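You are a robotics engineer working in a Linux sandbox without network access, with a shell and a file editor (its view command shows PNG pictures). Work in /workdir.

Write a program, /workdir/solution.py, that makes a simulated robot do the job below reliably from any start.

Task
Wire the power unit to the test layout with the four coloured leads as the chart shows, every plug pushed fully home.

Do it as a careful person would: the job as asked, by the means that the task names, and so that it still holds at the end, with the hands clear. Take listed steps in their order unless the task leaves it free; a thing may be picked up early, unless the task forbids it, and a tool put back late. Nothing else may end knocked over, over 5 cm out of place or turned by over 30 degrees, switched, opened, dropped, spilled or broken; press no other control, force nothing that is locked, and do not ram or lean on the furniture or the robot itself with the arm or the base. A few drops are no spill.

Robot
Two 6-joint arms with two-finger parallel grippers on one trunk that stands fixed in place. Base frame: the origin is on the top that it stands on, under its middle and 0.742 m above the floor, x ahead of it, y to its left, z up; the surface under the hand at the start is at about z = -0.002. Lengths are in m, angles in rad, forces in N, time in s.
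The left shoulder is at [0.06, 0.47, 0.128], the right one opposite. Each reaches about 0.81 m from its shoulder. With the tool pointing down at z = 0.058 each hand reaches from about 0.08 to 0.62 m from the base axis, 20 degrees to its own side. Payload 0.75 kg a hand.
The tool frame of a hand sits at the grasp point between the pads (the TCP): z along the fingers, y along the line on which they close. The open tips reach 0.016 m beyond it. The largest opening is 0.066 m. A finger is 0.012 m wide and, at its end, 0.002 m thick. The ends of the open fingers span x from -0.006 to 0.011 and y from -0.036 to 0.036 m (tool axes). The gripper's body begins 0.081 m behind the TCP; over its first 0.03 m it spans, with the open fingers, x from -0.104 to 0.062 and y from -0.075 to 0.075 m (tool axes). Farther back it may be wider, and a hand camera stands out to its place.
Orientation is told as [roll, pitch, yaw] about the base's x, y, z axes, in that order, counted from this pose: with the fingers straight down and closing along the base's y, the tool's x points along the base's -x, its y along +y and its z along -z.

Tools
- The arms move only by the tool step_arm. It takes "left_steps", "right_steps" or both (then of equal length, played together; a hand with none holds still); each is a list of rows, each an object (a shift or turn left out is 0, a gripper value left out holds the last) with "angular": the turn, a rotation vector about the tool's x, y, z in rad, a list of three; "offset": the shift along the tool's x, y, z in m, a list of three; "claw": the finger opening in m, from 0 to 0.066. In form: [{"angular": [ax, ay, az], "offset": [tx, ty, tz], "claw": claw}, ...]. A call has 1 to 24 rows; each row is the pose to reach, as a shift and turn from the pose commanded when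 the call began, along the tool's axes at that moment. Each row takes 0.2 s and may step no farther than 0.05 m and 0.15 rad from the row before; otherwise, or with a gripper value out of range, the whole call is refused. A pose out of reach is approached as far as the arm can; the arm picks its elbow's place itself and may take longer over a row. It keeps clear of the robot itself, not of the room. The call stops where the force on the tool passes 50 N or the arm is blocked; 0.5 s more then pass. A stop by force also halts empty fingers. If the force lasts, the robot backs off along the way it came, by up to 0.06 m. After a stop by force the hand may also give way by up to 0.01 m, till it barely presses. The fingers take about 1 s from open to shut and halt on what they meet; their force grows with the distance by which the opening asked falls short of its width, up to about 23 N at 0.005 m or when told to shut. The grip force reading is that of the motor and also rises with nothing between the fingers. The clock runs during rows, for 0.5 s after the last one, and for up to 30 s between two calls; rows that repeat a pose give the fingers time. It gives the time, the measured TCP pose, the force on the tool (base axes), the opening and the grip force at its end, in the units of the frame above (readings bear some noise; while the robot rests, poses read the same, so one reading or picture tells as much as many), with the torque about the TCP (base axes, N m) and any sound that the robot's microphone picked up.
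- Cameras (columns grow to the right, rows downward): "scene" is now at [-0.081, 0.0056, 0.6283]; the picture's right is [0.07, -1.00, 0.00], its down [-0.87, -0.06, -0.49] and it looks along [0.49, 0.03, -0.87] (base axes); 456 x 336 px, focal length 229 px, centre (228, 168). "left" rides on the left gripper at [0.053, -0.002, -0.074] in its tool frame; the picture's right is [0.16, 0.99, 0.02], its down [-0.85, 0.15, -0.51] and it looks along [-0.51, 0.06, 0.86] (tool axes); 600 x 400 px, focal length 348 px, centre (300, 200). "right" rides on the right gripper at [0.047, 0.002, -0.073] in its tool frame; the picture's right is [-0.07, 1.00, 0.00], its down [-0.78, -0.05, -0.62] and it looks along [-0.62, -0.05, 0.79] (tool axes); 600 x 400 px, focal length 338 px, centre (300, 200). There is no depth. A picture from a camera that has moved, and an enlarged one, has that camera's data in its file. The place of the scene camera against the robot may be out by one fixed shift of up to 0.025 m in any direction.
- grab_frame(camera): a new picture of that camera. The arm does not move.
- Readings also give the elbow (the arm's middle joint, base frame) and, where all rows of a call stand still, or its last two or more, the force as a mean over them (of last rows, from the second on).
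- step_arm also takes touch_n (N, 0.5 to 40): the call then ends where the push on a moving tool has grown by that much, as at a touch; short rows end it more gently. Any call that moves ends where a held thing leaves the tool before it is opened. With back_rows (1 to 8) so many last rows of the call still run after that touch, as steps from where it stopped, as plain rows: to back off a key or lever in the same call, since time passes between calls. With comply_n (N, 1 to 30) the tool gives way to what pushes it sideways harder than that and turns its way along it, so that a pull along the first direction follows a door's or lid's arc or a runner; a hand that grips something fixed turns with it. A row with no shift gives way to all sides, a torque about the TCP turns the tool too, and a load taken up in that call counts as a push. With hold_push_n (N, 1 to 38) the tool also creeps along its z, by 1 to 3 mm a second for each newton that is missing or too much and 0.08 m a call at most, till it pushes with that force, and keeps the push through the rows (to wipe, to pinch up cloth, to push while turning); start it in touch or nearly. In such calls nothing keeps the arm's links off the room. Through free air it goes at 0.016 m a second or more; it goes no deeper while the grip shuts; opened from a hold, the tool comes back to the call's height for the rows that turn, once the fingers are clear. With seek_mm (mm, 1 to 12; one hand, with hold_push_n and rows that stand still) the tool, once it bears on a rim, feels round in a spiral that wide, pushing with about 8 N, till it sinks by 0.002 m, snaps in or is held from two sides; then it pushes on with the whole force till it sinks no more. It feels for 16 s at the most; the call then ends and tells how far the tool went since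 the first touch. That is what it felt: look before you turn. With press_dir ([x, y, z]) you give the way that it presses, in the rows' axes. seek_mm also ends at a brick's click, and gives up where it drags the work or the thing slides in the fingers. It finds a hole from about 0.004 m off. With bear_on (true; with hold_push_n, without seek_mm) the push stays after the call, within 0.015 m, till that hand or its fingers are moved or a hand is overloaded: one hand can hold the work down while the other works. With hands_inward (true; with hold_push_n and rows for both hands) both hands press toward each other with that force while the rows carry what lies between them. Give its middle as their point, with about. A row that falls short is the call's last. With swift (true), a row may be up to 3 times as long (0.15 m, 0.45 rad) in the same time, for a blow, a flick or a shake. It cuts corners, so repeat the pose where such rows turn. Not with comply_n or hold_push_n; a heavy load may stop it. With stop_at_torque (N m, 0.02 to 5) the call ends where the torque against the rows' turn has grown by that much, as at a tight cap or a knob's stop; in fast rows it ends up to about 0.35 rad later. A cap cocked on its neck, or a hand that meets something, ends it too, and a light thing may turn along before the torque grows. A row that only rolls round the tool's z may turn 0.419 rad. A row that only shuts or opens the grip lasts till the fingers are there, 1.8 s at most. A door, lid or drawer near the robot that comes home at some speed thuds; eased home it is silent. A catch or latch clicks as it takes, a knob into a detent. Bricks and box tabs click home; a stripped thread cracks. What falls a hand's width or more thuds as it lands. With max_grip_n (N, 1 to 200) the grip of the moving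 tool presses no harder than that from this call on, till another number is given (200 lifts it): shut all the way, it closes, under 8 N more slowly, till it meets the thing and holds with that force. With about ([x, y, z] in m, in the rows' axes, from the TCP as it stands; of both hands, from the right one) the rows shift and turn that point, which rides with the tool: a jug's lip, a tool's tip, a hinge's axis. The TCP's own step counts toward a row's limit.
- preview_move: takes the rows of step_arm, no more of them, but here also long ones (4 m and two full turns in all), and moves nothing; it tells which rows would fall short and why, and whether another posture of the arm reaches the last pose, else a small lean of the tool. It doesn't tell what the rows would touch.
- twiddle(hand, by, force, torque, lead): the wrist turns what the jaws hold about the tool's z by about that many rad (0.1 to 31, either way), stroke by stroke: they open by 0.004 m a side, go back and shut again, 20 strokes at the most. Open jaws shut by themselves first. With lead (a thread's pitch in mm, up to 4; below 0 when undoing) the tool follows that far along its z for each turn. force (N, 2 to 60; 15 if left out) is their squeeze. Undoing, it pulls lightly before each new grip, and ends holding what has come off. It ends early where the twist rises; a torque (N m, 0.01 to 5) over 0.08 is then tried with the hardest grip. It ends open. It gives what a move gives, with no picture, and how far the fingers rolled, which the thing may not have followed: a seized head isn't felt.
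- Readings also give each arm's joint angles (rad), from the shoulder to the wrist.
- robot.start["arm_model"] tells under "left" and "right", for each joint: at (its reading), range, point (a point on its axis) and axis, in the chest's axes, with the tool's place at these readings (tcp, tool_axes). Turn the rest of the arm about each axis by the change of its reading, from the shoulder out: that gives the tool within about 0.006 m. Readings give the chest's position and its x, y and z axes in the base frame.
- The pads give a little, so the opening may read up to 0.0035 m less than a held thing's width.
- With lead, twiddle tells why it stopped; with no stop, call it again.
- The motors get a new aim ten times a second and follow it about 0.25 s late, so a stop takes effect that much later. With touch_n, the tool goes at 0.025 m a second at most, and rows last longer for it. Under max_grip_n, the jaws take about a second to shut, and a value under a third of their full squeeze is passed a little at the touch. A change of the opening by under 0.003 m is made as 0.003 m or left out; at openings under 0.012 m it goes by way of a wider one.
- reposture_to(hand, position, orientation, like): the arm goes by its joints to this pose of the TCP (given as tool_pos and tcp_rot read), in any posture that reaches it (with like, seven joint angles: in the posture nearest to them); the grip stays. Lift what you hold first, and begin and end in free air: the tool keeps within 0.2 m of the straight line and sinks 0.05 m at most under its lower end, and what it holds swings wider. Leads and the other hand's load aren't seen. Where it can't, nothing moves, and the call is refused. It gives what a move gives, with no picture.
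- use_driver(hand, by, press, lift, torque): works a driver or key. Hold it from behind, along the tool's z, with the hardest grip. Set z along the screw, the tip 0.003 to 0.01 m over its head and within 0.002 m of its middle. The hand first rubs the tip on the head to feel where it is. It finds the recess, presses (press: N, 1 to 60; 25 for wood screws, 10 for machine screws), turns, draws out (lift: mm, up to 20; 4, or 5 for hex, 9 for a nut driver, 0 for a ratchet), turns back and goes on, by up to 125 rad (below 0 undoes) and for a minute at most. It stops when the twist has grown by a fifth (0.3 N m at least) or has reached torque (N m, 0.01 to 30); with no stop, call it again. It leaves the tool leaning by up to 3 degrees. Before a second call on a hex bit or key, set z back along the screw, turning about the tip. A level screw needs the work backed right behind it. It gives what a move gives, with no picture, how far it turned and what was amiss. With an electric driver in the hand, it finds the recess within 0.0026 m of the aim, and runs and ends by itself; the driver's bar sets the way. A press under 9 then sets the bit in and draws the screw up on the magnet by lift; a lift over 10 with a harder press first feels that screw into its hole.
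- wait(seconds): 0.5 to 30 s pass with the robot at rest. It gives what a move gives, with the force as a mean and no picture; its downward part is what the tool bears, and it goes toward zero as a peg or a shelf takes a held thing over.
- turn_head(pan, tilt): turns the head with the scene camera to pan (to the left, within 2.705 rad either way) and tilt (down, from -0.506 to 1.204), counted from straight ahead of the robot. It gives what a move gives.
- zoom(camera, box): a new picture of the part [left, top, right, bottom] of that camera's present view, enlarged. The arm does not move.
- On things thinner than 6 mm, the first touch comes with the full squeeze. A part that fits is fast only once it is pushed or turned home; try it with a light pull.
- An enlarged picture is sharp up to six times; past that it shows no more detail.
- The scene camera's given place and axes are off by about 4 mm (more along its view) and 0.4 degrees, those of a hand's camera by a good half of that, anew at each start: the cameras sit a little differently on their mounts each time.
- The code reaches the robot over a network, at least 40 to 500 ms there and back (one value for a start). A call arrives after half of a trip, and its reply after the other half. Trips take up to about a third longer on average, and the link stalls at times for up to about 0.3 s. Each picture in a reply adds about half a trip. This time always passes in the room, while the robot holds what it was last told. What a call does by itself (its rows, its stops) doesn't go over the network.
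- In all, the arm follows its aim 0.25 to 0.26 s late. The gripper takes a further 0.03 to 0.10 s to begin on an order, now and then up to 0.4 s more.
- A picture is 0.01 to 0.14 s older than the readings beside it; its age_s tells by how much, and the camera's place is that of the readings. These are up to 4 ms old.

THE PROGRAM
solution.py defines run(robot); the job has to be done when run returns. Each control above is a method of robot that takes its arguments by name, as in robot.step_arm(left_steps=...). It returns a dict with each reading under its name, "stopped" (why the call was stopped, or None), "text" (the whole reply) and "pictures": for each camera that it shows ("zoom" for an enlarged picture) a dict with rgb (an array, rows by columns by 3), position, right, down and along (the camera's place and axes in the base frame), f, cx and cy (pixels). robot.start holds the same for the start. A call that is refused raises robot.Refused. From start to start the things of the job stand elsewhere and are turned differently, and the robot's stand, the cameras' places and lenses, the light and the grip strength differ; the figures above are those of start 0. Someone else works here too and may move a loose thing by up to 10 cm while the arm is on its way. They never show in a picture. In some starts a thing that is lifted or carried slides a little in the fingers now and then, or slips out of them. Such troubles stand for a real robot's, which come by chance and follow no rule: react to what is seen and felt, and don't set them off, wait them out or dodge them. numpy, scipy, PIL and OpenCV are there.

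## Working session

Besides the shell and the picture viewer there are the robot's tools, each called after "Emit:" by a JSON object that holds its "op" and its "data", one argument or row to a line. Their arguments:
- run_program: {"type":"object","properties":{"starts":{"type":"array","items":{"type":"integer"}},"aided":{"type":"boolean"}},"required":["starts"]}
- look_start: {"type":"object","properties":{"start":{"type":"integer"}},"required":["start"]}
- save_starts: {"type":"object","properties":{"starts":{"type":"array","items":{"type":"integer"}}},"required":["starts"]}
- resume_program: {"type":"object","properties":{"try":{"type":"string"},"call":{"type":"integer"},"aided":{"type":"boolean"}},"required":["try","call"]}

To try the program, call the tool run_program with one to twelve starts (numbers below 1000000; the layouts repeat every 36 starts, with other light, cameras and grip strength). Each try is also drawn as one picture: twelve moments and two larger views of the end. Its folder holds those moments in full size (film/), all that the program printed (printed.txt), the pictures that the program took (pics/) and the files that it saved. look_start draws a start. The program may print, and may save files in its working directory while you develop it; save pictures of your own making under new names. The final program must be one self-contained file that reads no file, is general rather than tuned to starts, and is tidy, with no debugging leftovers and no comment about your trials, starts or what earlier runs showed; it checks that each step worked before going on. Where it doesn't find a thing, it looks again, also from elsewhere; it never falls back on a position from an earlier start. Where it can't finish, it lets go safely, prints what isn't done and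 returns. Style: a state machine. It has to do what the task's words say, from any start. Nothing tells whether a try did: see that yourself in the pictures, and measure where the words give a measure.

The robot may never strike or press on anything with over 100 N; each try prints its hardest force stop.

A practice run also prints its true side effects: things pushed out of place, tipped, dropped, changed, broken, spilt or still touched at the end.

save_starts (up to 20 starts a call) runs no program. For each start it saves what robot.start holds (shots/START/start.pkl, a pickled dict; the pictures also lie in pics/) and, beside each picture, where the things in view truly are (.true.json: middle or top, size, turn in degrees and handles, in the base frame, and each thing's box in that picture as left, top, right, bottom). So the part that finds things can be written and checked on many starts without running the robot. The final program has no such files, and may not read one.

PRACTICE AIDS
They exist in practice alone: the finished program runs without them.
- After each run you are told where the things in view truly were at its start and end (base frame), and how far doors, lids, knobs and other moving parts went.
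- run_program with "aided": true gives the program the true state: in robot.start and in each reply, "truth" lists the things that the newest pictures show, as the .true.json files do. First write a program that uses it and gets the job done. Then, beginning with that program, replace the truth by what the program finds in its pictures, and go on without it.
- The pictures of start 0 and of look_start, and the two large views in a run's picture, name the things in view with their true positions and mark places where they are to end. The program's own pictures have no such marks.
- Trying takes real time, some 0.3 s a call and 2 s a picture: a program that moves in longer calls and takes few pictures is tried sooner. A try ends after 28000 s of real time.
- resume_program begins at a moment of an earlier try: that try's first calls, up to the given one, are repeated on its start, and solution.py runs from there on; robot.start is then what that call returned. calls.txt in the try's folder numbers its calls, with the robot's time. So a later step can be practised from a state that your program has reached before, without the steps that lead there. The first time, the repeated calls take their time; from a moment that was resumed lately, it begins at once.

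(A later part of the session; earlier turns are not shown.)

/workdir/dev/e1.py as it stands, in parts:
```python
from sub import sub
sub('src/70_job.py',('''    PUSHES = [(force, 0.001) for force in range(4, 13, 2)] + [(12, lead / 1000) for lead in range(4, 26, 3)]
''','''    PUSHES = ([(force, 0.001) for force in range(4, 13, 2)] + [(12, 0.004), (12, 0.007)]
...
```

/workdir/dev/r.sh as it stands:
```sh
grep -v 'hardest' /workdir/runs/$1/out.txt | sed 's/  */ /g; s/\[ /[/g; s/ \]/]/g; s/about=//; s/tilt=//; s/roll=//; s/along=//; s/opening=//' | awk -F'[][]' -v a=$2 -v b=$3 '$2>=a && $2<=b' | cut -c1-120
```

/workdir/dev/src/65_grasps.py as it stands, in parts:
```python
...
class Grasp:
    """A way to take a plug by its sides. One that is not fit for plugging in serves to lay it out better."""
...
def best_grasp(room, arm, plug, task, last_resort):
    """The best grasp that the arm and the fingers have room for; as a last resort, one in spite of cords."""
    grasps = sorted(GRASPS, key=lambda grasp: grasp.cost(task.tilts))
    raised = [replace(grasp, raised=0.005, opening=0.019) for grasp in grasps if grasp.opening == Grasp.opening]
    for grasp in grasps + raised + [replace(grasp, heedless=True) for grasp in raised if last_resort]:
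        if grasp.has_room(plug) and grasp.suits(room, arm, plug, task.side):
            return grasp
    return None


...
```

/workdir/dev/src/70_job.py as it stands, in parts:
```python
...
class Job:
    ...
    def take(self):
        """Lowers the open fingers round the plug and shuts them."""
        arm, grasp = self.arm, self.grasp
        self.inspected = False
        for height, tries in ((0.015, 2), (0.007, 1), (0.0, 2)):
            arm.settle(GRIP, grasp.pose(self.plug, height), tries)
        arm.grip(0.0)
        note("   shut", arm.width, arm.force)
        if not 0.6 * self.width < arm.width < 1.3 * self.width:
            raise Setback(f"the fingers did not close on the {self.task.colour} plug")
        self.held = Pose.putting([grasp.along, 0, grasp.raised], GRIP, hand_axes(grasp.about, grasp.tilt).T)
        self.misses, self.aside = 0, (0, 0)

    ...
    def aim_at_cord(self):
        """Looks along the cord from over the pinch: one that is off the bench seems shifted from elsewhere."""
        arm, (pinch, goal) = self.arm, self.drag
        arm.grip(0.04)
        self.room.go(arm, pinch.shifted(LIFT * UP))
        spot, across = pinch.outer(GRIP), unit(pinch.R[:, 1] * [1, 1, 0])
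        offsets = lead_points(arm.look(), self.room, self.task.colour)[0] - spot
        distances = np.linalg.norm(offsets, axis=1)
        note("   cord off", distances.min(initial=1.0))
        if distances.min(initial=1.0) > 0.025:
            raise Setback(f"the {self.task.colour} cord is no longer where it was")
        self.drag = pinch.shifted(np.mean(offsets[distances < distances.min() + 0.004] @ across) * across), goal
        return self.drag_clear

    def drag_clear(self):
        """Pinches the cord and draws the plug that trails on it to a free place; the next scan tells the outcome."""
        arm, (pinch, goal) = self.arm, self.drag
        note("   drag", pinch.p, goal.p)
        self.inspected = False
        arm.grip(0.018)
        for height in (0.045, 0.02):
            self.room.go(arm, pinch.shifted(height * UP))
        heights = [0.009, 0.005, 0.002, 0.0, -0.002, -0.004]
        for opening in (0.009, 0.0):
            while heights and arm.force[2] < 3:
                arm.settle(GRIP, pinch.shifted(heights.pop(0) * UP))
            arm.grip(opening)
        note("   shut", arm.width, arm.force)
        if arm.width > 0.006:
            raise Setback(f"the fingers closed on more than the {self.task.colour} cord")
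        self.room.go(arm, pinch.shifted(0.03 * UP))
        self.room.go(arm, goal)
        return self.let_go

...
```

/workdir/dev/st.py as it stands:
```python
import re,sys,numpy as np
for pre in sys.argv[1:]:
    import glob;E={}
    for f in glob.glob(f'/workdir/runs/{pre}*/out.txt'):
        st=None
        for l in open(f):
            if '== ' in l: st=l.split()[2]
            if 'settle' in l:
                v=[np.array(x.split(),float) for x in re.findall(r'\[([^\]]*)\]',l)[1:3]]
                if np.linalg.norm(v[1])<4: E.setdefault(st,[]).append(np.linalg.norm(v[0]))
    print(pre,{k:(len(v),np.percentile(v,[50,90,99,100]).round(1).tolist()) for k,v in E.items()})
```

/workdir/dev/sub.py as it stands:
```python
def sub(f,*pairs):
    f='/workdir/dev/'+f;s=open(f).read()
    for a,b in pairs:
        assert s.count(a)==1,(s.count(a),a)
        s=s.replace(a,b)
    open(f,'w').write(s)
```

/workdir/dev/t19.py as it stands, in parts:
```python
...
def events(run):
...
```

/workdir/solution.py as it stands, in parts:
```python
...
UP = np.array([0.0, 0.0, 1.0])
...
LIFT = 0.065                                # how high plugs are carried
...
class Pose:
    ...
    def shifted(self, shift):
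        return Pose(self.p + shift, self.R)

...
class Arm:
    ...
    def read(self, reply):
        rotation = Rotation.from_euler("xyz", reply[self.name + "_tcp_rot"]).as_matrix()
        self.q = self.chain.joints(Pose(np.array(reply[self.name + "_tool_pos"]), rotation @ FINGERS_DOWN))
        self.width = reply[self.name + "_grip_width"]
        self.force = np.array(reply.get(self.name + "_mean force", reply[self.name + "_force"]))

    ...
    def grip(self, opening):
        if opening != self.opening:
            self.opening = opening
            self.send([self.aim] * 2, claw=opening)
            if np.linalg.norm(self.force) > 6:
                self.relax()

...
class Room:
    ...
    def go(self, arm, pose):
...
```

View /workdir/tmp/fin0.png

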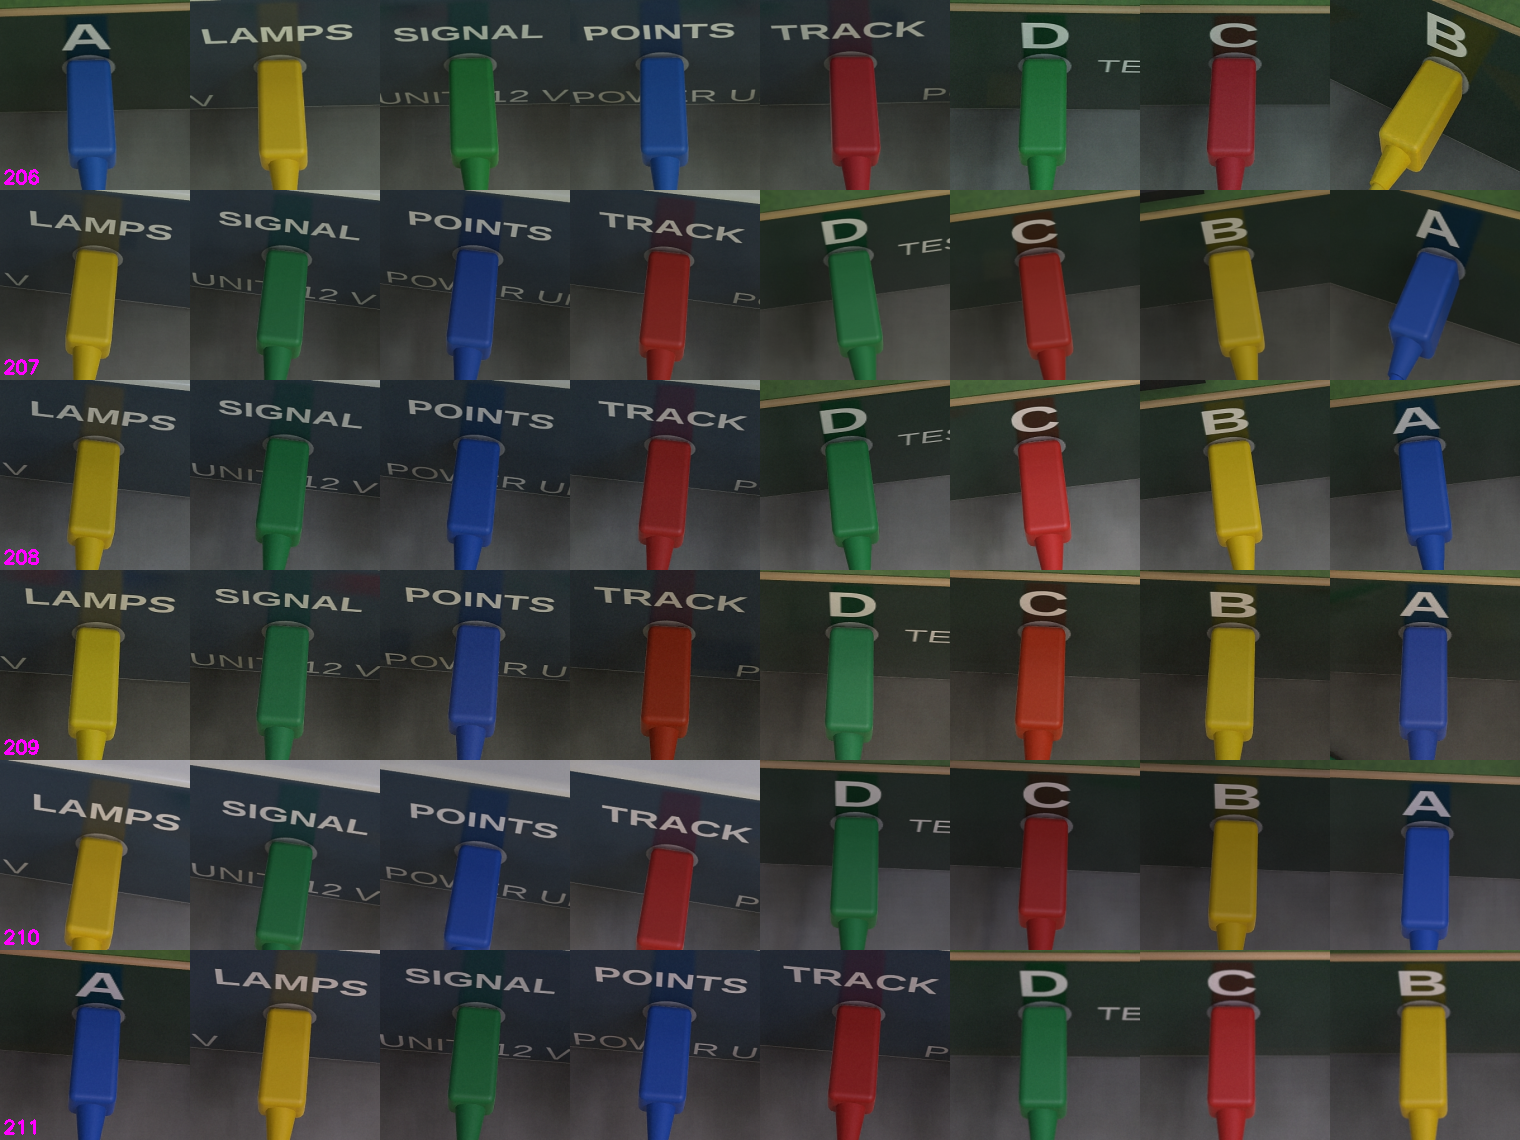

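View /workdir/tmp/fin6.png

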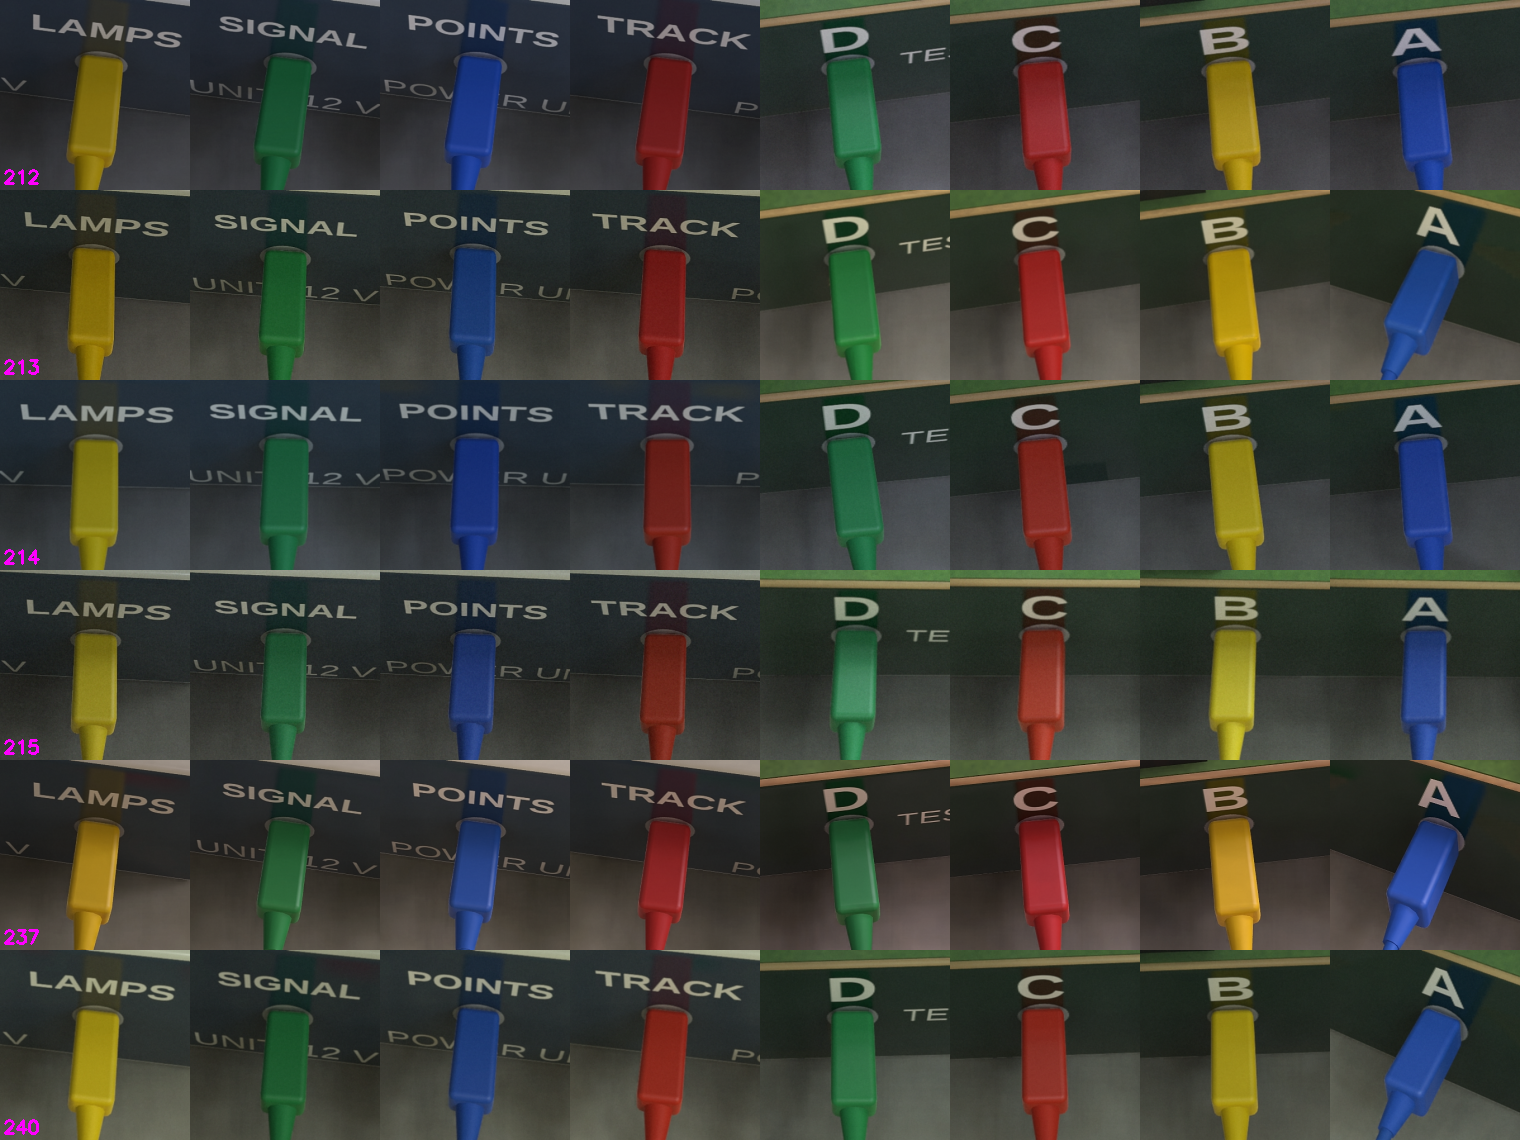

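```bash
cd /workdir/dev; python3 final.py; wc ../solution.py; for a in "206 574 590" "209 110 126" "207 309 329" "240 510 531" "213 186 204" "213 320 337"; do set -- $a; echo "--- $1"; sh r.sh 051_start$1 $2 $3 | grep -v -e ' spot ' -e begin_round; done
```

```text
unused local read_chart {'words'}
undefined set() lines 1661
 1661  9554 83137 ../solution.py
--- 206
[574] == choose left ('blue', 'power unit')
[574] option yellow Grasp(0, 0.0, 0.25, -0.002, 0.021, raised=0.0, heedless=False)
[574] option blue Grasp(0, 0.27, 0, -0.002, 0.027, raised=0.0, heedless=False)
[574] == approach left ('yellow', 'power unit')
[577] seen yellow [213.3 454. 3.3] ypr [90. 0.1 -2.] w 12.97 m 1.00
[579] seen yellow [213.2 453.6 3.5] ypr [90. 0.2 -1.5] w 12.97 m 1.00
[579] both yellow [213. 454.1 2.6] ypr [90.1 0.5 -2.2] w 13.06 m 1.00 bench -0.0034
[579] == pick_up left ('yellow', 'power unit')
[580] settle [1.2 0.8 -2.7] [1. -0. 1.] 0.3
[581] settle [0.8 0.6 0.7] [-0. -1. 1.] 0.3
[582] settle [-0.1 0.4 -0.9] [0. -0. 1.] 0.2
[583] settle [0.6 -0.5 -0.6] [-0. -0. 4.] 0.2
[585] shut 0.0137 [-0.19 -1.44 5.88]
[586] !! stopped in row 1 (left hand): the force on the tool changed by as much as was asked; the commanded pose now lie
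[586] pick_up: the left arm stopped in row 1 (left hand): the force on the tool changed by as much as was asked; the com
[586] == let_go left ('yellow', 'power unit')
[589] == scan_bench left ('yellow', 'power unit')
--- 209
[111] == choose right None
[111] option red Grasp(0, 0.27, -0.25, -0.002, 0.027, raised=0.0, heedless=False)
[111] option blue Grasp(0, 0.38, 0, -0.002, 0.027, raised=0.0, heedless=False)
[111] option green Grasp(3.141592653589793, 0.0, -0.25, -0.006, 0.019, raised=0.005, heedless=False)
[111] option yellow Grasp(0, 0.38, 0, -0.002, 0.027, raised=0.0, heedless=False)
[111] == approach right ('green', 'test layout')
[114] seen green [325.6 -172.7 6.8] ypr [-92.3 -0.3 -0.5] w 12.82 m 1.00
[116] seen green [325.4 -173.3 7.4] ypr [-92.5 -0.2 0.6] w 12.80 m 0.94
[116] both green [325.8 -172.7 6.1] ypr [-92.4 -0.3 0.4] w 12.93 m 0.94 bench -0.001
[116] == pick_up right ('green', 'test layout')
[117] settle [0.9 1.7 0.8] [-1. -2. -0.] 0.2
[118] settle [-0.9 -0.2 -0.6] [-1. -2. 0.] 0.3
[119] settle [-0.2 -0.7 -0.9] [-1. -1. 1.] 0.5
[120] settle [-2.2 -0.6 -1.4] [-1. -2. 3.] 0.5
[121] settle [-2.8 -0.4 -1.3] [1. 0. 3.] 0.3
[123] shut 0.0 [-1.85 -1.42 5.86]
[123] pick_up: the fingers did not close on the green plug
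[123] == let_go right ('green', 'test layout')
[126] == scan_bench right ('green', 'test layout')
--- 207
[311] == choose right ('blue', 'test layout')
[311] option green None
[311] == aim_at_cord right ('green', 'test layout')
[314] cord off 0.0010490115957417555
[314] == drag_clear right ('green', 'test layout')
[314] drag [0.2649 -0.0183 0.0116] [0.2142 -0.1784 0.039]
[318] settle [0.1 -0.5 0.5] [0. 0. 1.] 0.3
[319] settle [0.3 -0.1 -0.4] [-0. 0. 1.] 0.1
[320] settle [0.2 0.5 0.5] [-1. 0. 2.] 0.4
[321] settle [0. 0.5 -1.5] [-1. 0. 4.] 0.1
[323] shut 0.0019 [-1.58 -2.22 4.05]
[325] !! stopped in row 8 (right hand): the force on the tool changed by as much as was asked; the commanded pose now li
[325] drag_clear: the right arm stopped in row 8 (right hand): the force on the tool changed by as much as was asked; th
[325] == let_go right ('green', 'test layout')
[329] == scan_bench right ('green', 'test layout')
--- 240
[512] == choose left ('green', 'power unit')
[512] option red None
[512] option blue Grasp(0, 0.38, 0, -0.002, 0.027, raised=0.0, heedless=False)
[512] option yellow Grasp(0, 0.38, 0, -0.002, 0.027, raised=0.0, heedless=False)
[512] == aim_at_cord left ('red', 'power unit')
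[515] cord off 0.0010012483303638634
[515] == drag_clear left ('red', 'power unit')
[515] drag [0.3773 0.2619 0.0161] [0.2235 0.281 0.0432]
[519] settle [0.4 -0.9 0.3] [0. -0. 1.] 0.2
[520] settle [0.1 -1. 0.2] [0. -0. 1.] 0.4
[521] settle [0.1 -0.4 -2.2] [-4. 1. 8.] 0.5
[524] settle [0.3 -0. -2.4] [-6. 3. 9.] 0.3
[526] shut 0.0016 [-0.8 0.62 0.39]
[528] !! stopped in row 8 (left hand): the force on the tool changed by as much as was asked; the commanded pose now lie
[528] drag_clear: the left arm stopped in row 8 (left hand): the force on the tool changed by as much as was asked; the 
[528] == let_go left ('red', 'power unit')
--- 213
[186] settle [0.9 -0.4 0.6] [-0. 1. 3.] 0.6
[187] shut 0.0112 [0.16 1.19 3.99]
[189] held green [4.7 -0.5 -4.1] ypr [-0.4 18.2 -0.6] w 12.62 m 0.78 0.0112
[189] == carry right ('green', 'test layout')
[191] == line_up right ('green', 'test layout')
[193] settle [0.6 -1.6 -0.4] [-2. -2. -0.] 0.3
[194] held green [4.4 -0.7 -3.3] ypr [-0.7 17.8 -0.] w 12.62 m 0.94 0.0112
[194] hole 0.96 [0. 0. -0.9]
[194] == enter right ('green', 'test layout')
[195] settle [-0.6 1.6 -0.] [-2. -2. -0.] 0.4
[196] settle [0.2 -1.6 0.5] [-2. -2. -0.] 0.4
[197] settle [-0.3 0.6 0.2] [-2. -2. -0.] 0.7
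[198] settle [-0.8 -1.4 -0.5] [-1. -1. 0.] 0.3
[199] settle [-0.3 -0.4 -0.3] [-1. -1. 0.] 0.4
[200] settle [1.3 2.4 1.3] [-2. -2. -0.] 0.7
[200] == push_home right ('green', 'test layout')
[201] push (4, 0.001) [2.2 -3.9 -1.4] [-5. -1. 1.] 
[203] held green [4.4 -0.7 -3.5] ypr [-0.9 18.7 -0.] w 12.62 m 0.89 0.0112
[203] PUSHED 0 False [-6.4 -2.6 -1.1] 0.3
[203] == back_out right ('green', 'test layout')
[204] pull (4, 0.001) [-5.2 2.8 -2.] [0. -0. -0.] 
--- 213
[320] held blue [-0. -0.4 -3.4] ypr [-0.2 23.9 -0.1] w 12.55 m 0.87 0.0112
[320] hole 0.88 [-0. 0.2 -0.7]
[322] held blue [-0. -0.4 -3.4] ypr [-0.1 23.7 -0.2] w 12.55 m 0.81 0.0112
[322] hole 0.96 [0. 0. -1.]
[322] == enter right ('blue', 'test layout')
[323] settle [-0. 1.3 -1.2] [-1. -1. -0.] 0.5
[324] settle [0.6 -0.4 -1.6] [-0. 0. -0.] 1.1
[325] settle [-0.1 -0.8 2.1] [1. 3. 0.] 1.5
[326] settle [0.1 0.2 -4.] [-2. -3. -1.] 1.2
[327] settle [-0.3 -0.3 2.8] [1. 3. 0.] 1.6
[328] settle [1.4 0.8 0.3] [-3. -5. -0.] 0.2
[328] == push_home right ('blue', 'test layout')
[329] push (4, 0.001) [0.6 -1.8 -1.4] [-5. -1. 1.] 
[330] push (6, 0.001) [0.6 -1.8 -1.7] [-9. -2. 2.] 
[331] push (8, 0.001) [0.6 -1.8 -1.7] [-10. -3. 1.] 
[332] push (10, 0.001) [0.5 -1.8 -1.8] [-13. -1. 2.] 
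[333] push (12, 0.001) [0.5 -1.7 -2.] [-16. -1. 3.] 
[334] push (12, 0.004) [0.6 -1.6 -1.9] [-17. -6. 0.] 
[336] held blue [-1.6 -0.5 -4.2] ypr [-0.4 26.6 -0.6] w 12.55 m 0.87 0.0112
[336] PUSHED 0 False [-9.4 -2.2 -2.9] 0.9
[336] == back_out right ('blue', 'test layout')
[337] settle [-0.9 2. -2.6] [-1. -3. -1.] 1.0
```

```bash
cd /workdir/dev; cat > /tmp/e.py <<'E'
from t19 import *
for run,a,b in(('051_start213',316,329),('051_start213',191,201),('038_start201',333,343)):
    for i,w,dq,off,play,f,q,wd in events(run)['right']:
        if a<=i<=b: print(i,'cmd',' '.join('%5.1f'%x for x in w[:3]*1e3),'| moved',' '.join('%5.1f'%x for x in dq[:3]*1e3),'| off',' '.join('%5.1f'%x for x in off[:3]*1e3),'| play',' '.join('%4.1f'%x for x in play[:3]*1e3),'| f %.1f'%f)
    print()
E
python3 - < /tmp/e.py; python3 st.py 031 038 051
```

```text
317 cmd  31.3 527.8 -774.2 | moved  31.5 514.2 -774.6 | off   6.1 -16.1  10.5 | play  4.0 14.2  6.9 | f 4.5
318 cmd -128.8 127.6 -283.9 | moved -127.6 118.9 -262.0 | off   7.4 -25.9  32.3 | play  4.0 14.8  6.9 | f 5.3
319 cmd  -7.4   3.5  -0.5 | moved  -8.4   6.2  -5.6 | off   6.3 -23.3  27.1 | play  4.0 14.9  7.0 | f 4.4
321 cmd  21.2 -22.4  48.9 | moved  12.5  -0.4  24.6 | off  -2.4  -1.2   2.9 | play  4.0 14.8  7.0 | f 3.7
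323 cmd -16.1   0.2   5.5 | moved  -8.3  -0.1   1.9 | off   5.4  -1.5  -0.7 | play  4.0 14.8  7.0 | f 1.3
324 cmd  -6.3   0.2   4.0 | moved  -4.8  -0.0  -0.4 | off   6.8  -1.8  -5.2 | play  4.0 14.9  7.0 | f 0.5
325 cmd  -1.5   0.2   4.6 | moved  -3.5  -1.5  14.1 | off   4.8  -3.4   4.3 | play  4.0 14.9  7.0 | f 3.7
326 cmd  -2.4   0.2 -19.9 | moved  -1.7   1.6 -21.8 | off   5.6  -2.0   2.4 | play  4.0 14.9  7.0 | f 3.5
327 cmd  -0.5   0.2  26.6 | moved   0.2  -1.4  27.3 | off   6.3  -3.5   3.1 | play  4.0 14.9  7.0 | f 3.5
328 cmd  -3.4  51.9 -100.9 | moved  -2.8  30.7 -73.3 | off   7.0 -24.9  30.8 | play  4.0 15.0  7.0 | f 5.6
329 cmd -34.0   4.5  -3.1 | moved  -3.6  12.5 -24.5 | off  37.4 -17.0   9.5 | play  4.0 15.0  7.0 | f 5.6

191 cmd -98.5 -215.5 332.5 | moved -83.7 -198.2 318.9 | off   7.4  10.2  -7.7 | play  4.0  9.8  6.2 | f 2.8
192 cmd -180.5  90.4 -176.1 | moved -184.9  70.1 -162.8 | off   3.0 -11.3   5.4 | play  4.0 10.4  6.3 | f 2.5
193 cmd  -4.4  14.9 -11.8 | moved  -1.9  13.8 -11.0 | off   5.4 -12.5   6.2 | play  4.0 10.6  6.3 | f 2.6
195 cmd -16.8  13.1 -16.2 | moved -18.4  10.6 -11.0 | off   3.8 -15.1  11.3 | play  4.0 10.6  6.3 | f 2.6
196 cmd  -5.0   8.7 -15.3 | moved  -4.0  12.3 -19.9 | off   4.8 -11.8   6.7 | play  4.0 10.8  6.3 | f 2.8
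197 cmd   0.0   0.1  -2.1 | moved  -1.0   0.7  -3.0 | off   3.7 -11.1   5.8 | play  4.0 10.8  6.3 | f 2.7
198 cmd  -5.2   1.1  -0.2 | moved  -1.8   2.4  -3.2 | off   7.1  -9.9   2.8 | play  4.0 10.8  6.3 | f 2.0
199 cmd  -2.0   0.1  -0.9 | moved   0.2  -0.7   1.7 | off   9.3 -10.6   5.4 | play  4.0 10.8  6.3 | f 1.1
200 cmd  -7.7   2.7  -5.6 | moved -11.5   1.2  -1.3 | off   5.6 -12.1   9.8 | play  4.0 10.8  6.3 | f 2.4
201 cmd -21.8   2.0  -3.7 | moved  -7.0   1.1  -2.5 | off  20.4 -13.0  11.0 | play  4.0 10.8  6.3 | f 5.7

333 cmd  11.2  -7.2  13.6 | moved  12.1  -7.0  14.5 | off  -4.6  14.5  -7.0 | play  4.0 13.3  6.6 | f 4.6
334 cmd -134.5   1.8   4.9 | moved -123.7  -2.1  12.1 | off   6.2  10.6   0.1 | play  4.0 13.4  6.6 | f 3.0
335 cmd -10.1 -11.5   0.6 | moved -12.1  -9.9   3.2 | off   4.3  12.2   2.7 | play  4.0 13.3  6.7 | f 2.1
337 cmd  -0.1  -2.2   0.6 | moved   0.2  -2.0  -3.2 | off   4.6  12.4  -1.1 | play  4.0 13.3  6.7 | f 2.1
338 cmd  -3.6  -0.3   5.8 | moved  -1.2  -2.0   2.7 | off   6.9  10.7  -4.2 | play  4.0 13.4  6.7 | f 4.2
339 cmd  -0.1  -0.3   3.5 | moved  -0.7   0.1   5.9 | off   6.3  11.1  -1.8 | play  4.0 13.3  6.7 | f 4.2
340 cmd  -4.5  -0.3   0.4 | moved  -4.6  -1.4   3.9 | off   6.3  10.1   1.6 | play  4.0 13.4  6.7 | f 3.2
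341 cmd  -0.7  -0.3   0.5 | moved  -2.1   1.1  -3.2 | off   4.9  11.5  -2.1 | play  4.0 13.3  6.7 | f 2.6
342 cmd  -4.8  -0.3   1.2 | moved  -2.7  -2.8   2.9 | off   7.0   9.0  -0.5 | play  4.0 13.3  6.7 | f 3.2
343 cmd -26.4   1.3  -6.3 | moved  -2.4  -0.6   0.7 | off  30.9   7.1   6.5 | play  4.0 13.3  6.7 | f 4.8

031 {'pick_up': (454, [1.3, 2.5, 4.1, 6.0]), 'line_up': (100, [1.1, 2.2, 3.1, 4.3]), 'enter': (379, [1.0, 1.9, 3.5, 4.8]), 'release': (192, [2.0, 3.7, 7.8, 9.7]), 'lay_down': (11, [1.3, 2.4, 2.4, 2.4]), 'drag_clear': (43, [1.3, 1.8, 2.9, 3.2]), 'take_again': (4, [2.2, 3.1, 3.5, 3.5])}
038 {'pick_up': (306, [1.2, 2.6, 5.1, 18.5]), 'line_up': (68, [1.0, 2.1, 3.5, 4.0]), 'enter': (296, [1.1, 2.1, 3.3, 4.1]), 'release': (136, [1.8, 3.6, 6.3, 9.1]), 'lay_down': (12, [1.0, 2.3, 3.6, 3.7]), 'drag_clear': (61, [1.3, 2.2, 3.1, 3.5]), 'take_again': (27, [1.5, 2.6, 5.3, 5.7]), 'back_out': (7, [1.7, 3.2, 3.7, 3.8])}
051 {'pick_up': (476, [1.2, 2.5, 4.8, 6.5]), 'line_up': (96, [1.0, 1.8, 3.7, 6.4]), 'enter': (404, [1.0, 2.0, 3.1, 4.5]), 'release': (191, [2.0, 3.5, 5.6, 8.4]), 'lay_down': (15, [0.8, 1.8, 2.7, 2.8]), 'drag_clear': (33, [0.9, 1.6, 2.2, 2.4]), 'back_out': (5, [3.0, 4.7, 5.4, 5.5]), 'take_again': (1, [1.0, 1.0, 1.0, 1.0])}
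```

```bash
cd /workdir/dev; cp -r src src_051; cat > /tmp/e.py <<'E'
from sub import sub
sub('src/70_job.py',
("""        arm.grip(0.04)
        self.room.go(arm, pinch.shifted(LIFT * UP))
""","""        arm.grip(0.018)
        self.room.go(arm, pinch.shifted(LIFT * UP))
"""),
("""        self.inspected = False
        arm.grip(0.018)
""","""        self.inspected = False
"""))
sub('src/65_grasps.py',
("""    raised = [replace(grasp, raised=0.005, opening=0.019) for grasp in grasps if grasp.opening == Grasp.opening]
""","""    raised = [replace(grasp, raised=0.005, opening=0.019 + 0.012 * abs(grasp.roll))
              for grasp in grasps if grasp.opening == Grasp.opening]
"""))
E
python3 - < /tmp/e.py; sh build.sh; cat fault.txt >> ../solution.py; python3 -c "import ast;ast.parse(open('/workdir/solution.py').read())"
```

```text
(no output)
```

Emit:
{"op": "run_program", "data": {
  "starts": [216,217,218,220,221,222,223,224]
}}

```text
start 216: the program ran to its end; ended at 1555 s after 835 calls; force stops 0; side effects: none; picture: runs/052_start216/film.png
truly, at the start (base frame, m): red lead middle [0.215, -0.018, 0.002]; red plug middle [0.282, 0.248, 0.004], turned 53.0 degrees; red plug middle [0.215, -0.303, 0.004], turned 131.0 degrees; blue lead middle [0.246, 0.017, 0.001]; blue plug middle [0.174, 0.238, 0.004], turned 103.0 degrees; blue plug middle [0.288, -0.236, 0.004], turned 49.0 degrees; green lead middle [0.327, 0.135, 0.0]; green plug middle [0.307, 0.435, 0.004], turned -4.0 degrees; green plug middle [0.35, -0.165, 0.004], turned -175.0 degrees; yellow lead middle [0.212, 0.077, 0.001]; yellow plug middle [0.213, 0.365, 0.004], turned 57.0 degrees; yellow plug middle [0.166, -0.203, 0.004], turned 120.0 degrees; test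 layout chart middle [0.59, 0.073, 0.125], turned -86.0 degrees; grey model paint pot middle [0.606, -0.219, 0.02], turned 86.0 degrees
truly, at the end (base frame, m): red lead middle [0.253, 0.102, 0.013]; red plug middle [0.331, 0.348, 0.032], turned -36.0 degrees; red plug middle [0.361, -0.128, 0.031], turned -56.0 degrees; blue lead middle [0.262, 0.129, 0.018]; blue plug middle [0.335, 0.294, 0.032], turned -109.0 degrees; blue plug middle [0.352, 0.007, 0.031], turned 94.0 degrees; green lead middle [0.249, 0.029, 0.009]; green plug middle [0.338, 0.241, 0.032], turned -96.0 degrees; green plug middle [0.365, -0.195, 0.031], turned -58.0 degrees; yellow lead middle [0.235, 0.106, 0.01]; yellow plug middle [0.341, 0.187, 0.032], turned -92.0 degrees; yellow plug middle [0.357, -0.06, 0.031], turned -13.0 degrees; yellow model paint pot middle [0.618, -0.346, 0.02], turned -57.0 degrees; grey model paint pot middle [0.606, -0.219, 0.02], turned 86.0 degrees; brown model paint pot middle [0.647, -0.399, 0.02], turned -91.0 degrees; blue model paint pot middle [0.676, -0.319, 0.02], turned 20.0 degrees

start 217: the program ran to its end; ended at 1721 s after 935 calls; force stops 0; side effects: none; picture: runs/052_start217/film.png
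truly, at the start (base frame, m): red lead middle [0.287, -0.013, -0.007]; red plug middle [0.248, 0.285, -0.003], turned 0.0 degrees; red plug middle [0.329, -0.31, -0.003], turned -155.0 degrees; blue lead middle [0.101, -0.028, -0.007]; blue plug middle [0.021, 0.261, -0.003], turned -26.0 degrees; blue plug middle [0.182, -0.317, -0.003], turned 60.0 degrees; green lead middle [0.162, 0.012, -0.007]; green plug middle [0.091, 0.303, -0.003], turned -57.0 degrees; green plug middle [0.236, -0.279, -0.003], turned -103.0 degrees; yellow lead middle [0.15, 0.117, -0.005]; yellow plug middle [0.193, 0.394, -0.003], turned 12.0 degrees; yellow plug middle [0.1, -0.152, -0.003], turned 62.0 degrees; test layout chart middle [0.554, 0.096, 0.12], turned -86.0 degrees; grey model paint pot middle [0.574, -0.223, 0.015], turned 35.0 degrees; blue model paint pot middle [0.595, -0.287, 0.015], turned 23.0 degrees
truly, at the end (base frame, m): red lead middle [0.232, 0.112, 0.0]; red plug middle [0.293, 0.365, 0.023], turned 109.0 degrees; red plug middle [0.329, -0.108, 0.023], turned 25.0 degrees; blue lead middle [0.173, 0.135, 0.003]; blue plug middle [0.297, 0.313, 0.023], turned 155.0 degrees; blue plug middle [0.319, 0.024, 0.023], turned -33.0 degrees; green lead middle [0.212, 0.032, 0.001]; green plug middle [0.301, 0.26, 0.023], turned 99.0 degrees; green plug middle [0.334, -0.174, 0.023], turned 32.0 degrees; yellow lead middle [0.176, 0.087, 0.004]; yellow plug middle [0.305, 0.208, 0.023], turned 96.0 degrees; blue model paint pot middle [0.595, -0.287, 0.015], turned 23.0 degrees; grey model paint pot middle [0.574, -0.223, 0.015], turned 35.0 degrees; brown model paint pot middle [0.611, -0.405, 0.015], turned -74.0 degrees; test layout chart middle [0.554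, 0.096, 0.12], turned -86.0 degrees; yellow model paint pot middle [0.654, -0.355, 0.015], turned 5.0 degrees

start 218: the program ran to its end; ended at 1082 s after 700 calls; force stops 0; side effects: none; picture: runs/052_start218/film.png
truly, at the start (base frame, m): red lead middle [0.384, -0.048, -0.003]; red plug middle [0.38, 0.252, 0.001], turned -11.0 degrees; red plug middle [0.39, -0.348, 0.001], turned -157.0 degrees; blue lead middle [0.139, -0.093, -0.003]; blue plug middle [0.187, -0.368, 0.001], turned 132.0 degrees; green lead middle [0.334, 0.027, -0.003]; green plug middle [0.363, 0.303, 0.001], turned 165.0 degrees; green plug middle [0.313, -0.262, 0.001], turned 163.0 degrees; yellow lead middle [0.267, 0.02, -0.003]; yellow plug middle [0.283, -0.28, 0.001], turned -161.0 degrees; test layout chart middle [0.647, 0.069, 0.131], turned -89.0 degrees
truly, at the end (base frame, m): red lead middle [0.313, 0.112, 0.008]; red plug middle [0.405, -0.118, 0.028], turned -34.0 degrees; blue lead middle [0.264, 0.134, 0.007]; blue plug middle [0.397, 0.303, 0.028], turned -11.0 degrees; blue plug middle [0.403, 0.013, 0.028], turned 88.0 degrees; green lead middle [0.301, 0.031, 0.005]; green plug middle [0.406, -0.183, 0.028], turned 9.0 degrees; yellow lead middle [0.258, 0.08, 0.006]; blue model paint pot middle [0.67, -0.309, 0.019], turned 49.0 degrees; grey model paint pot middle [0.659, -0.207, 0.019], turned 34.0 degrees; brown model paint pot middle [0.688, -0.396, 0.019], turned -84.0 degrees; yellow model paint pot middle [0.704, -0.352, 0.019], turned -34.0 degrees; test layout chart middle [0.647, 0.069, 0.131], turned -89.0 degrees

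start 220: the program ran to its end; ended at 1606 s after 1018 calls; force stops 0; side effects: none; picture: runs/052_start220/film.png
truly, at the start (base frame, m): red lead middle [0.327, -0.044, -0.002]; red plug middle [0.298, 0.245, 0.001], turned 42.0 degrees; red plug middle [0.36, -0.323, 0.001], turned -25.0 degrees; blue lead middle [0.178, -0.09, -0.003]; blue plug middle [0.17, 0.187, 0.001], turned 92.0 degrees; blue plug middle [0.195, -0.373, 0.001], turned 78.0 degrees; green lead middle [0.339, 0.029, -0.003]; green plug middle [0.295, 0.303, 0.001], turned 55.0 degrees; green plug middle [0.375, -0.237, 0.001], turned 80.0 degrees; yellow lead middle [0.148, 0.02, -0.003]; yellow plug middle [0.066, 0.256, 0.001], turned 90.0 degrees; yellow plug middle [0.258, -0.237, 0.001], turned 115.0 degrees; test layout chart middle [0.612, 0.125, 0.131], turned -84.0 degrees; grey model paint pot middle [0.671, -0.201, 0.018], turned 65.0 degrees
truly, at the end (base frame, m): red lead middle [0.291, 0.124, 0.005]; red plug middle [0.396, -0.086, 0.027], turned 96.0 degrees; blue lead middle [0.288, 0.11, 0.008]; blue plug middle [0.382, 0.042, 0.027], turned -92.0 degrees; green lead middle [0.278, 0.06, 0.007]; green plug middle [0.354, 0.281, 0.027], turned 115.0 degrees; green plug middle [0.404, -0.15, 0.026], turned -9.0 degrees; yellow lead middle [0.236, 0.072, 0.005]; yellow plug middle [0.36, 0.23, 0.027], turned -173.0 degrees; test layout chart middle [0.612, 0.125, 0.131], turned -84.0 degrees; brown model paint pot middle [0.673, -0.333, 0.018], turned -22.0 degrees; grey model paint pot middle [0.671, -0.201, 0.018], turned 65.0 degrees; blue model paint pot middle [0.719, -0.245, 0.018], turned 18.0 degrees; yellow model paint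 pot middle [0.729, -0.3, 0.018], turned -27.0 degrees

start 221: the program ran to its end; ended at 1292 s after 864 calls; force stops 0; side effects: none; picture: runs/052_start221/film.png
truly, at the start (base frame, m): red lead middle [0.328, -0.008, -0.003]; red plug middle [0.376, 0.29, 0.001], turned -91.0 degrees; red plug middle [0.278, -0.305, 0.001], turned -91.0 degrees; blue lead middle [0.117, -0.006, -0.003]; blue plug middle [0.159, 0.288, 0.001], turned -34.0 degrees; blue plug middle [0.158, -0.273, 0.001], turned 46.0 degrees; green lead middle [0.306, 0.116, -0.003]; green plug middle [0.333, 0.414, 0.001], turned 42.0 degrees; green plug middle [0.279, -0.183, 0.001], turned 171.0 degrees; yellow lead middle [0.166, 0.088, -0.003]; yellow plug middle [0.204, 0.343, 0.001], turned 65.0 degrees; yellow plug middle [0.189, -0.187, 0.001], turned -131.0 degrees; test layout chart middle [0.607, 0.041, 0.118], turned -96.0 degrees
truly, at the end (base frame, m): red lead middle [0.284, 0.129, 0.007]; red plug middle [0.4, 0.357, 0.028], turned 87.0 degrees; red plug middle [0.346, -0.116, 0.028], turned -44.0 degrees; blue lead middle [0.238, 0.18, 0.006]; blue plug middle [0.394, 0.304, 0.029], turned -34.0 degrees; blue plug middle [0.361, 0.018, 0.028], turned 18.0 degrees; green lead middle [0.26, 0.052, 0.004]; green plug middle [0.388, 0.25, 0.028], turned 160.0 degrees; green plug middle [0.338, -0.184, 0.028], turned -60.0 degrees; yellow lead middle [0.224, 0.087, 0.006]; yellow plug middle [0.381, 0.197, 0.029], turned -34.0 degrees; yellow plug middle [0.354, -0.049, 0.028], turned -17.0 degrees; brown model paint pot middle [0.564, -0.421, 0.017], turned -56.0 degrees; blue model paint pot middle [0.588, -0.346, 0.017], turned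 9.0 degrees; grey model paint pot middle [0.604, -0.282, 0.017], turned 52.0 degrees; yellow model paint pot middle [0.627, -0.383, 0.017], turned -17.0 degrees

start 222: the program ran to its end; ended at 1623 s after 835 calls; force stops 0; side effects: none; picture: runs/052_start222/film.png
truly, at the start (base frame, m): red lead middle [0.261, 0.002, -0.003]; red plug middle [0.302, 0.283, 0.001], turned 83.0 degrees; red plug middle [0.27, -0.286, 0.001], turned 68.0 degrees; blue lead middle [0.197, 0.052, -0.003]; blue plug middle [0.249, 0.301, 0.001], turned 88.0 degrees; blue plug middle [0.202, -0.227, 0.001], turned 49.0 degrees; green lead middle [0.293, 0.096, -0.003]; green plug middle [0.28, 0.396, 0.001], turned 48.0 degrees; green plug middle [0.308, -0.204, 0.001], turned -165.0 degrees; yellow lead middle [0.333, 0.213, -0.003]; yellow plug middle [0.349, 0.489, 0.001], turned 87.0 degrees; yellow plug middle [0.313, -0.067, 0.001], turned 82.0 degrees; test layout chart middle [0.599, 0.099, 0.118], turned -93.0 degrees; grey model paint pot middle [0.584, -0.224, 0.02], turned 55.0 degrees
truly, at the end (base frame, m): red lead middle [0.279, 0.144, 0.008]; red plug middle [0.381, 0.383, 0.029], turned -94.0 degrees; red plug middle [0.347, -0.093, 0.028], turned 77.0 degrees; blue lead middle [0.225, 0.192, 0.005]; blue plug middle [0.377, 0.329, 0.028], turned -103.0 degrees; blue plug middle [0.356, 0.042, 0.028], turned -85.0 degrees; green lead middle [0.272, 0.082, 0.007]; green plug middle [0.373, 0.275, 0.029], turned -94.0 degrees; green plug middle [0.342, -0.161, 0.028], turned 41.0 degrees; yellow lead middle [0.302, 0.112, 0.006]; yellow plug middle [0.369, 0.221, 0.029], turned -77.0 degrees; yellow plug middle [0.351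, -0.026, 0.028], turned -7.0 degrees; yellow model paint pot middle [0.596, -0.337, 0.02], turned -57.0 degrees; grey model paint pot middle [0.584, -0.224, 0.02], turned 55.0 degrees; blue model paint pot middle [0.638, -0.309, 0.02], turned 8.0 degrees; brown model paint pot middle [0.625, -0.433, 0.02], turned -116.0 degrees

start 223: the program ran to its end; ended at 1256 s after 812 calls; force stops 0; side effects: none; picture: runs/052_start223/film.png
truly, at the start (base frame, m): red lead middle [0.208, -0.054, -0.007]; red plug middle [0.208, 0.242, -0.004], turned 11.0 degrees; red plug middle [0.215, -0.33, -0.003], turned -178.0 degrees; blue lead middle [0.167, 0.014, -0.007]; blue plug middle [0.128, 0.306, -0.004], turned -33.0 degrees; blue plug middle [0.119, -0.267, -0.004], turned -70.0 degrees; green lead middle [0.361, 0.046, -0.007]; green plug middle [0.383, 0.296, -0.004], turned -42.0 degrees; green plug middle [0.308, -0.223, -0.004], turned 100.0 degrees; yellow lead middle [0.236, 0.079, -0.007]; yellow plug middle [0.255, 0.379, -0.004], turned -26.0 degrees; yellow plug middle [0.239, -0.219, -0.004], turned 129.0 degrees; test layout chart middle [0.632, 0.034, 0.119], turned -95.0 degrees; grey model paint pot middle [0.649, -0.254, 0.015], turned 86.0 degrees
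truly, at the end (base frame, m): red lead middle [0.318, 0.1, 0.007]; red plug middle [0.419, 0.341, 0.023], turned 86.0 degrees; red plug middle [0.378, -0.13, 0.023], turned 85.0 degrees; blue lead middle [0.259, 0.145, 0.003]; blue plug middle [0.414, 0.289, 0.023], turned -12.0 degrees; blue plug middle [0.389, 0.0, 0.023], turned -34.0 degrees; green lead middle [0.295, 0.03, -0.001]; green plug middle [0.41, 0.238, 0.022], turned -171.0 degrees; green plug middle [0.372, -0.195, 0.023], turned 4.0 degrees; yellow lead middle [0.26, 0.1, -0.001]; yellow plug middle [0.405, 0.186, 0.023], turned -119.0 degrees; yellow plug middle [0.384, -0.065, 0.023], turned 62.0 degrees; yellow model paint pot middle [0.613, -0.413, 0.015], turned 3.0 degrees; blue model paint pot middle [0.646, -0.364, 0.015], turned 41.0 degrees; grey model paint pot middle [0.649, -0.254, 0.015], turned 86.0 degrees; brown model paint pot middle [0.654, -0.44, 0.015], turned -87.0 degrees

start 224: the program ran to its end; ended at 1532 s after 892 calls; force stops 0; side effects: none; picture: runs/052_start224/film.png
truly, at the start (base frame, m): red lead middle [0.306, 0.006, -0.003]; red plug middle [0.323, 0.287, 0.0], turned 105.0 degrees; red plug middle [0.247, -0.264, 0.0], turned 96.0 degrees; blue lead middle [0.216, 0.053, -0.003]; blue plug middle [0.184, 0.347, 0.0], turned 9.0 degrees; blue plug middle [0.219, -0.244, 0.0], turned 41.0 degrees; green lead middle [0.375, 0.147, -0.003]; green plug middle [0.406, 0.441, 0.0], turned 45.0 degrees; green plug middle [0.335, -0.144, 0.0], turned 130.0 degrees; yellow lead middle [0.258, 0.158, -0.003]; yellow plug middle [0.336, 0.415, 0.0], turned 11.0 degrees; yellow plug middle [0.155, -0.084, 0.0], turned 57.0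 degrees; test layout chart middle [0.616, 0.054, 0.122], turned -96.0 degrees
truly, at the end (base frame, m): red lead middle [0.31, 0.12, 0.004]; red plug middle [0.409, 0.363, 0.026], turned -99.0 degrees; red plug middle [0.361, -0.105, 0.026], turned -86.0 degrees; blue lead middle [0.263, 0.143, 0.005]; blue plug middle [0.404, 0.313, 0.026], turned -174.0 degrees; blue plug middle [0.374, 0.021, 0.026], turned -71.0 degrees; green lead middle [0.274, 0.06, 0.004]; green plug middle [0.399, 0.262, 0.026], turned -142.0 degrees; green plug middle [0.355, -0.168, 0.026], turned -61.0 degrees; yellow lead middle [0.239, 0.109, 0.006]; yellow plug middle [0.394, 0.212, 0.026], turned -72.0 degrees; yellow plug middle [0.368, -0.042, 0.026], turned -73.0 degrees; yellow model paint pot middle [0.593, -0.348, 0.016], turned -57.0 degrees; brown model paint pot middle [0.593, -0.43, 0.016], turned -115.0 degrees; grey model paint pot middle [0.604, -0.269, 0.016], turned 94.0 degrees; blue model paint pot middle [0.641, -0.33, 0.016], turned 6.0 degrees
```

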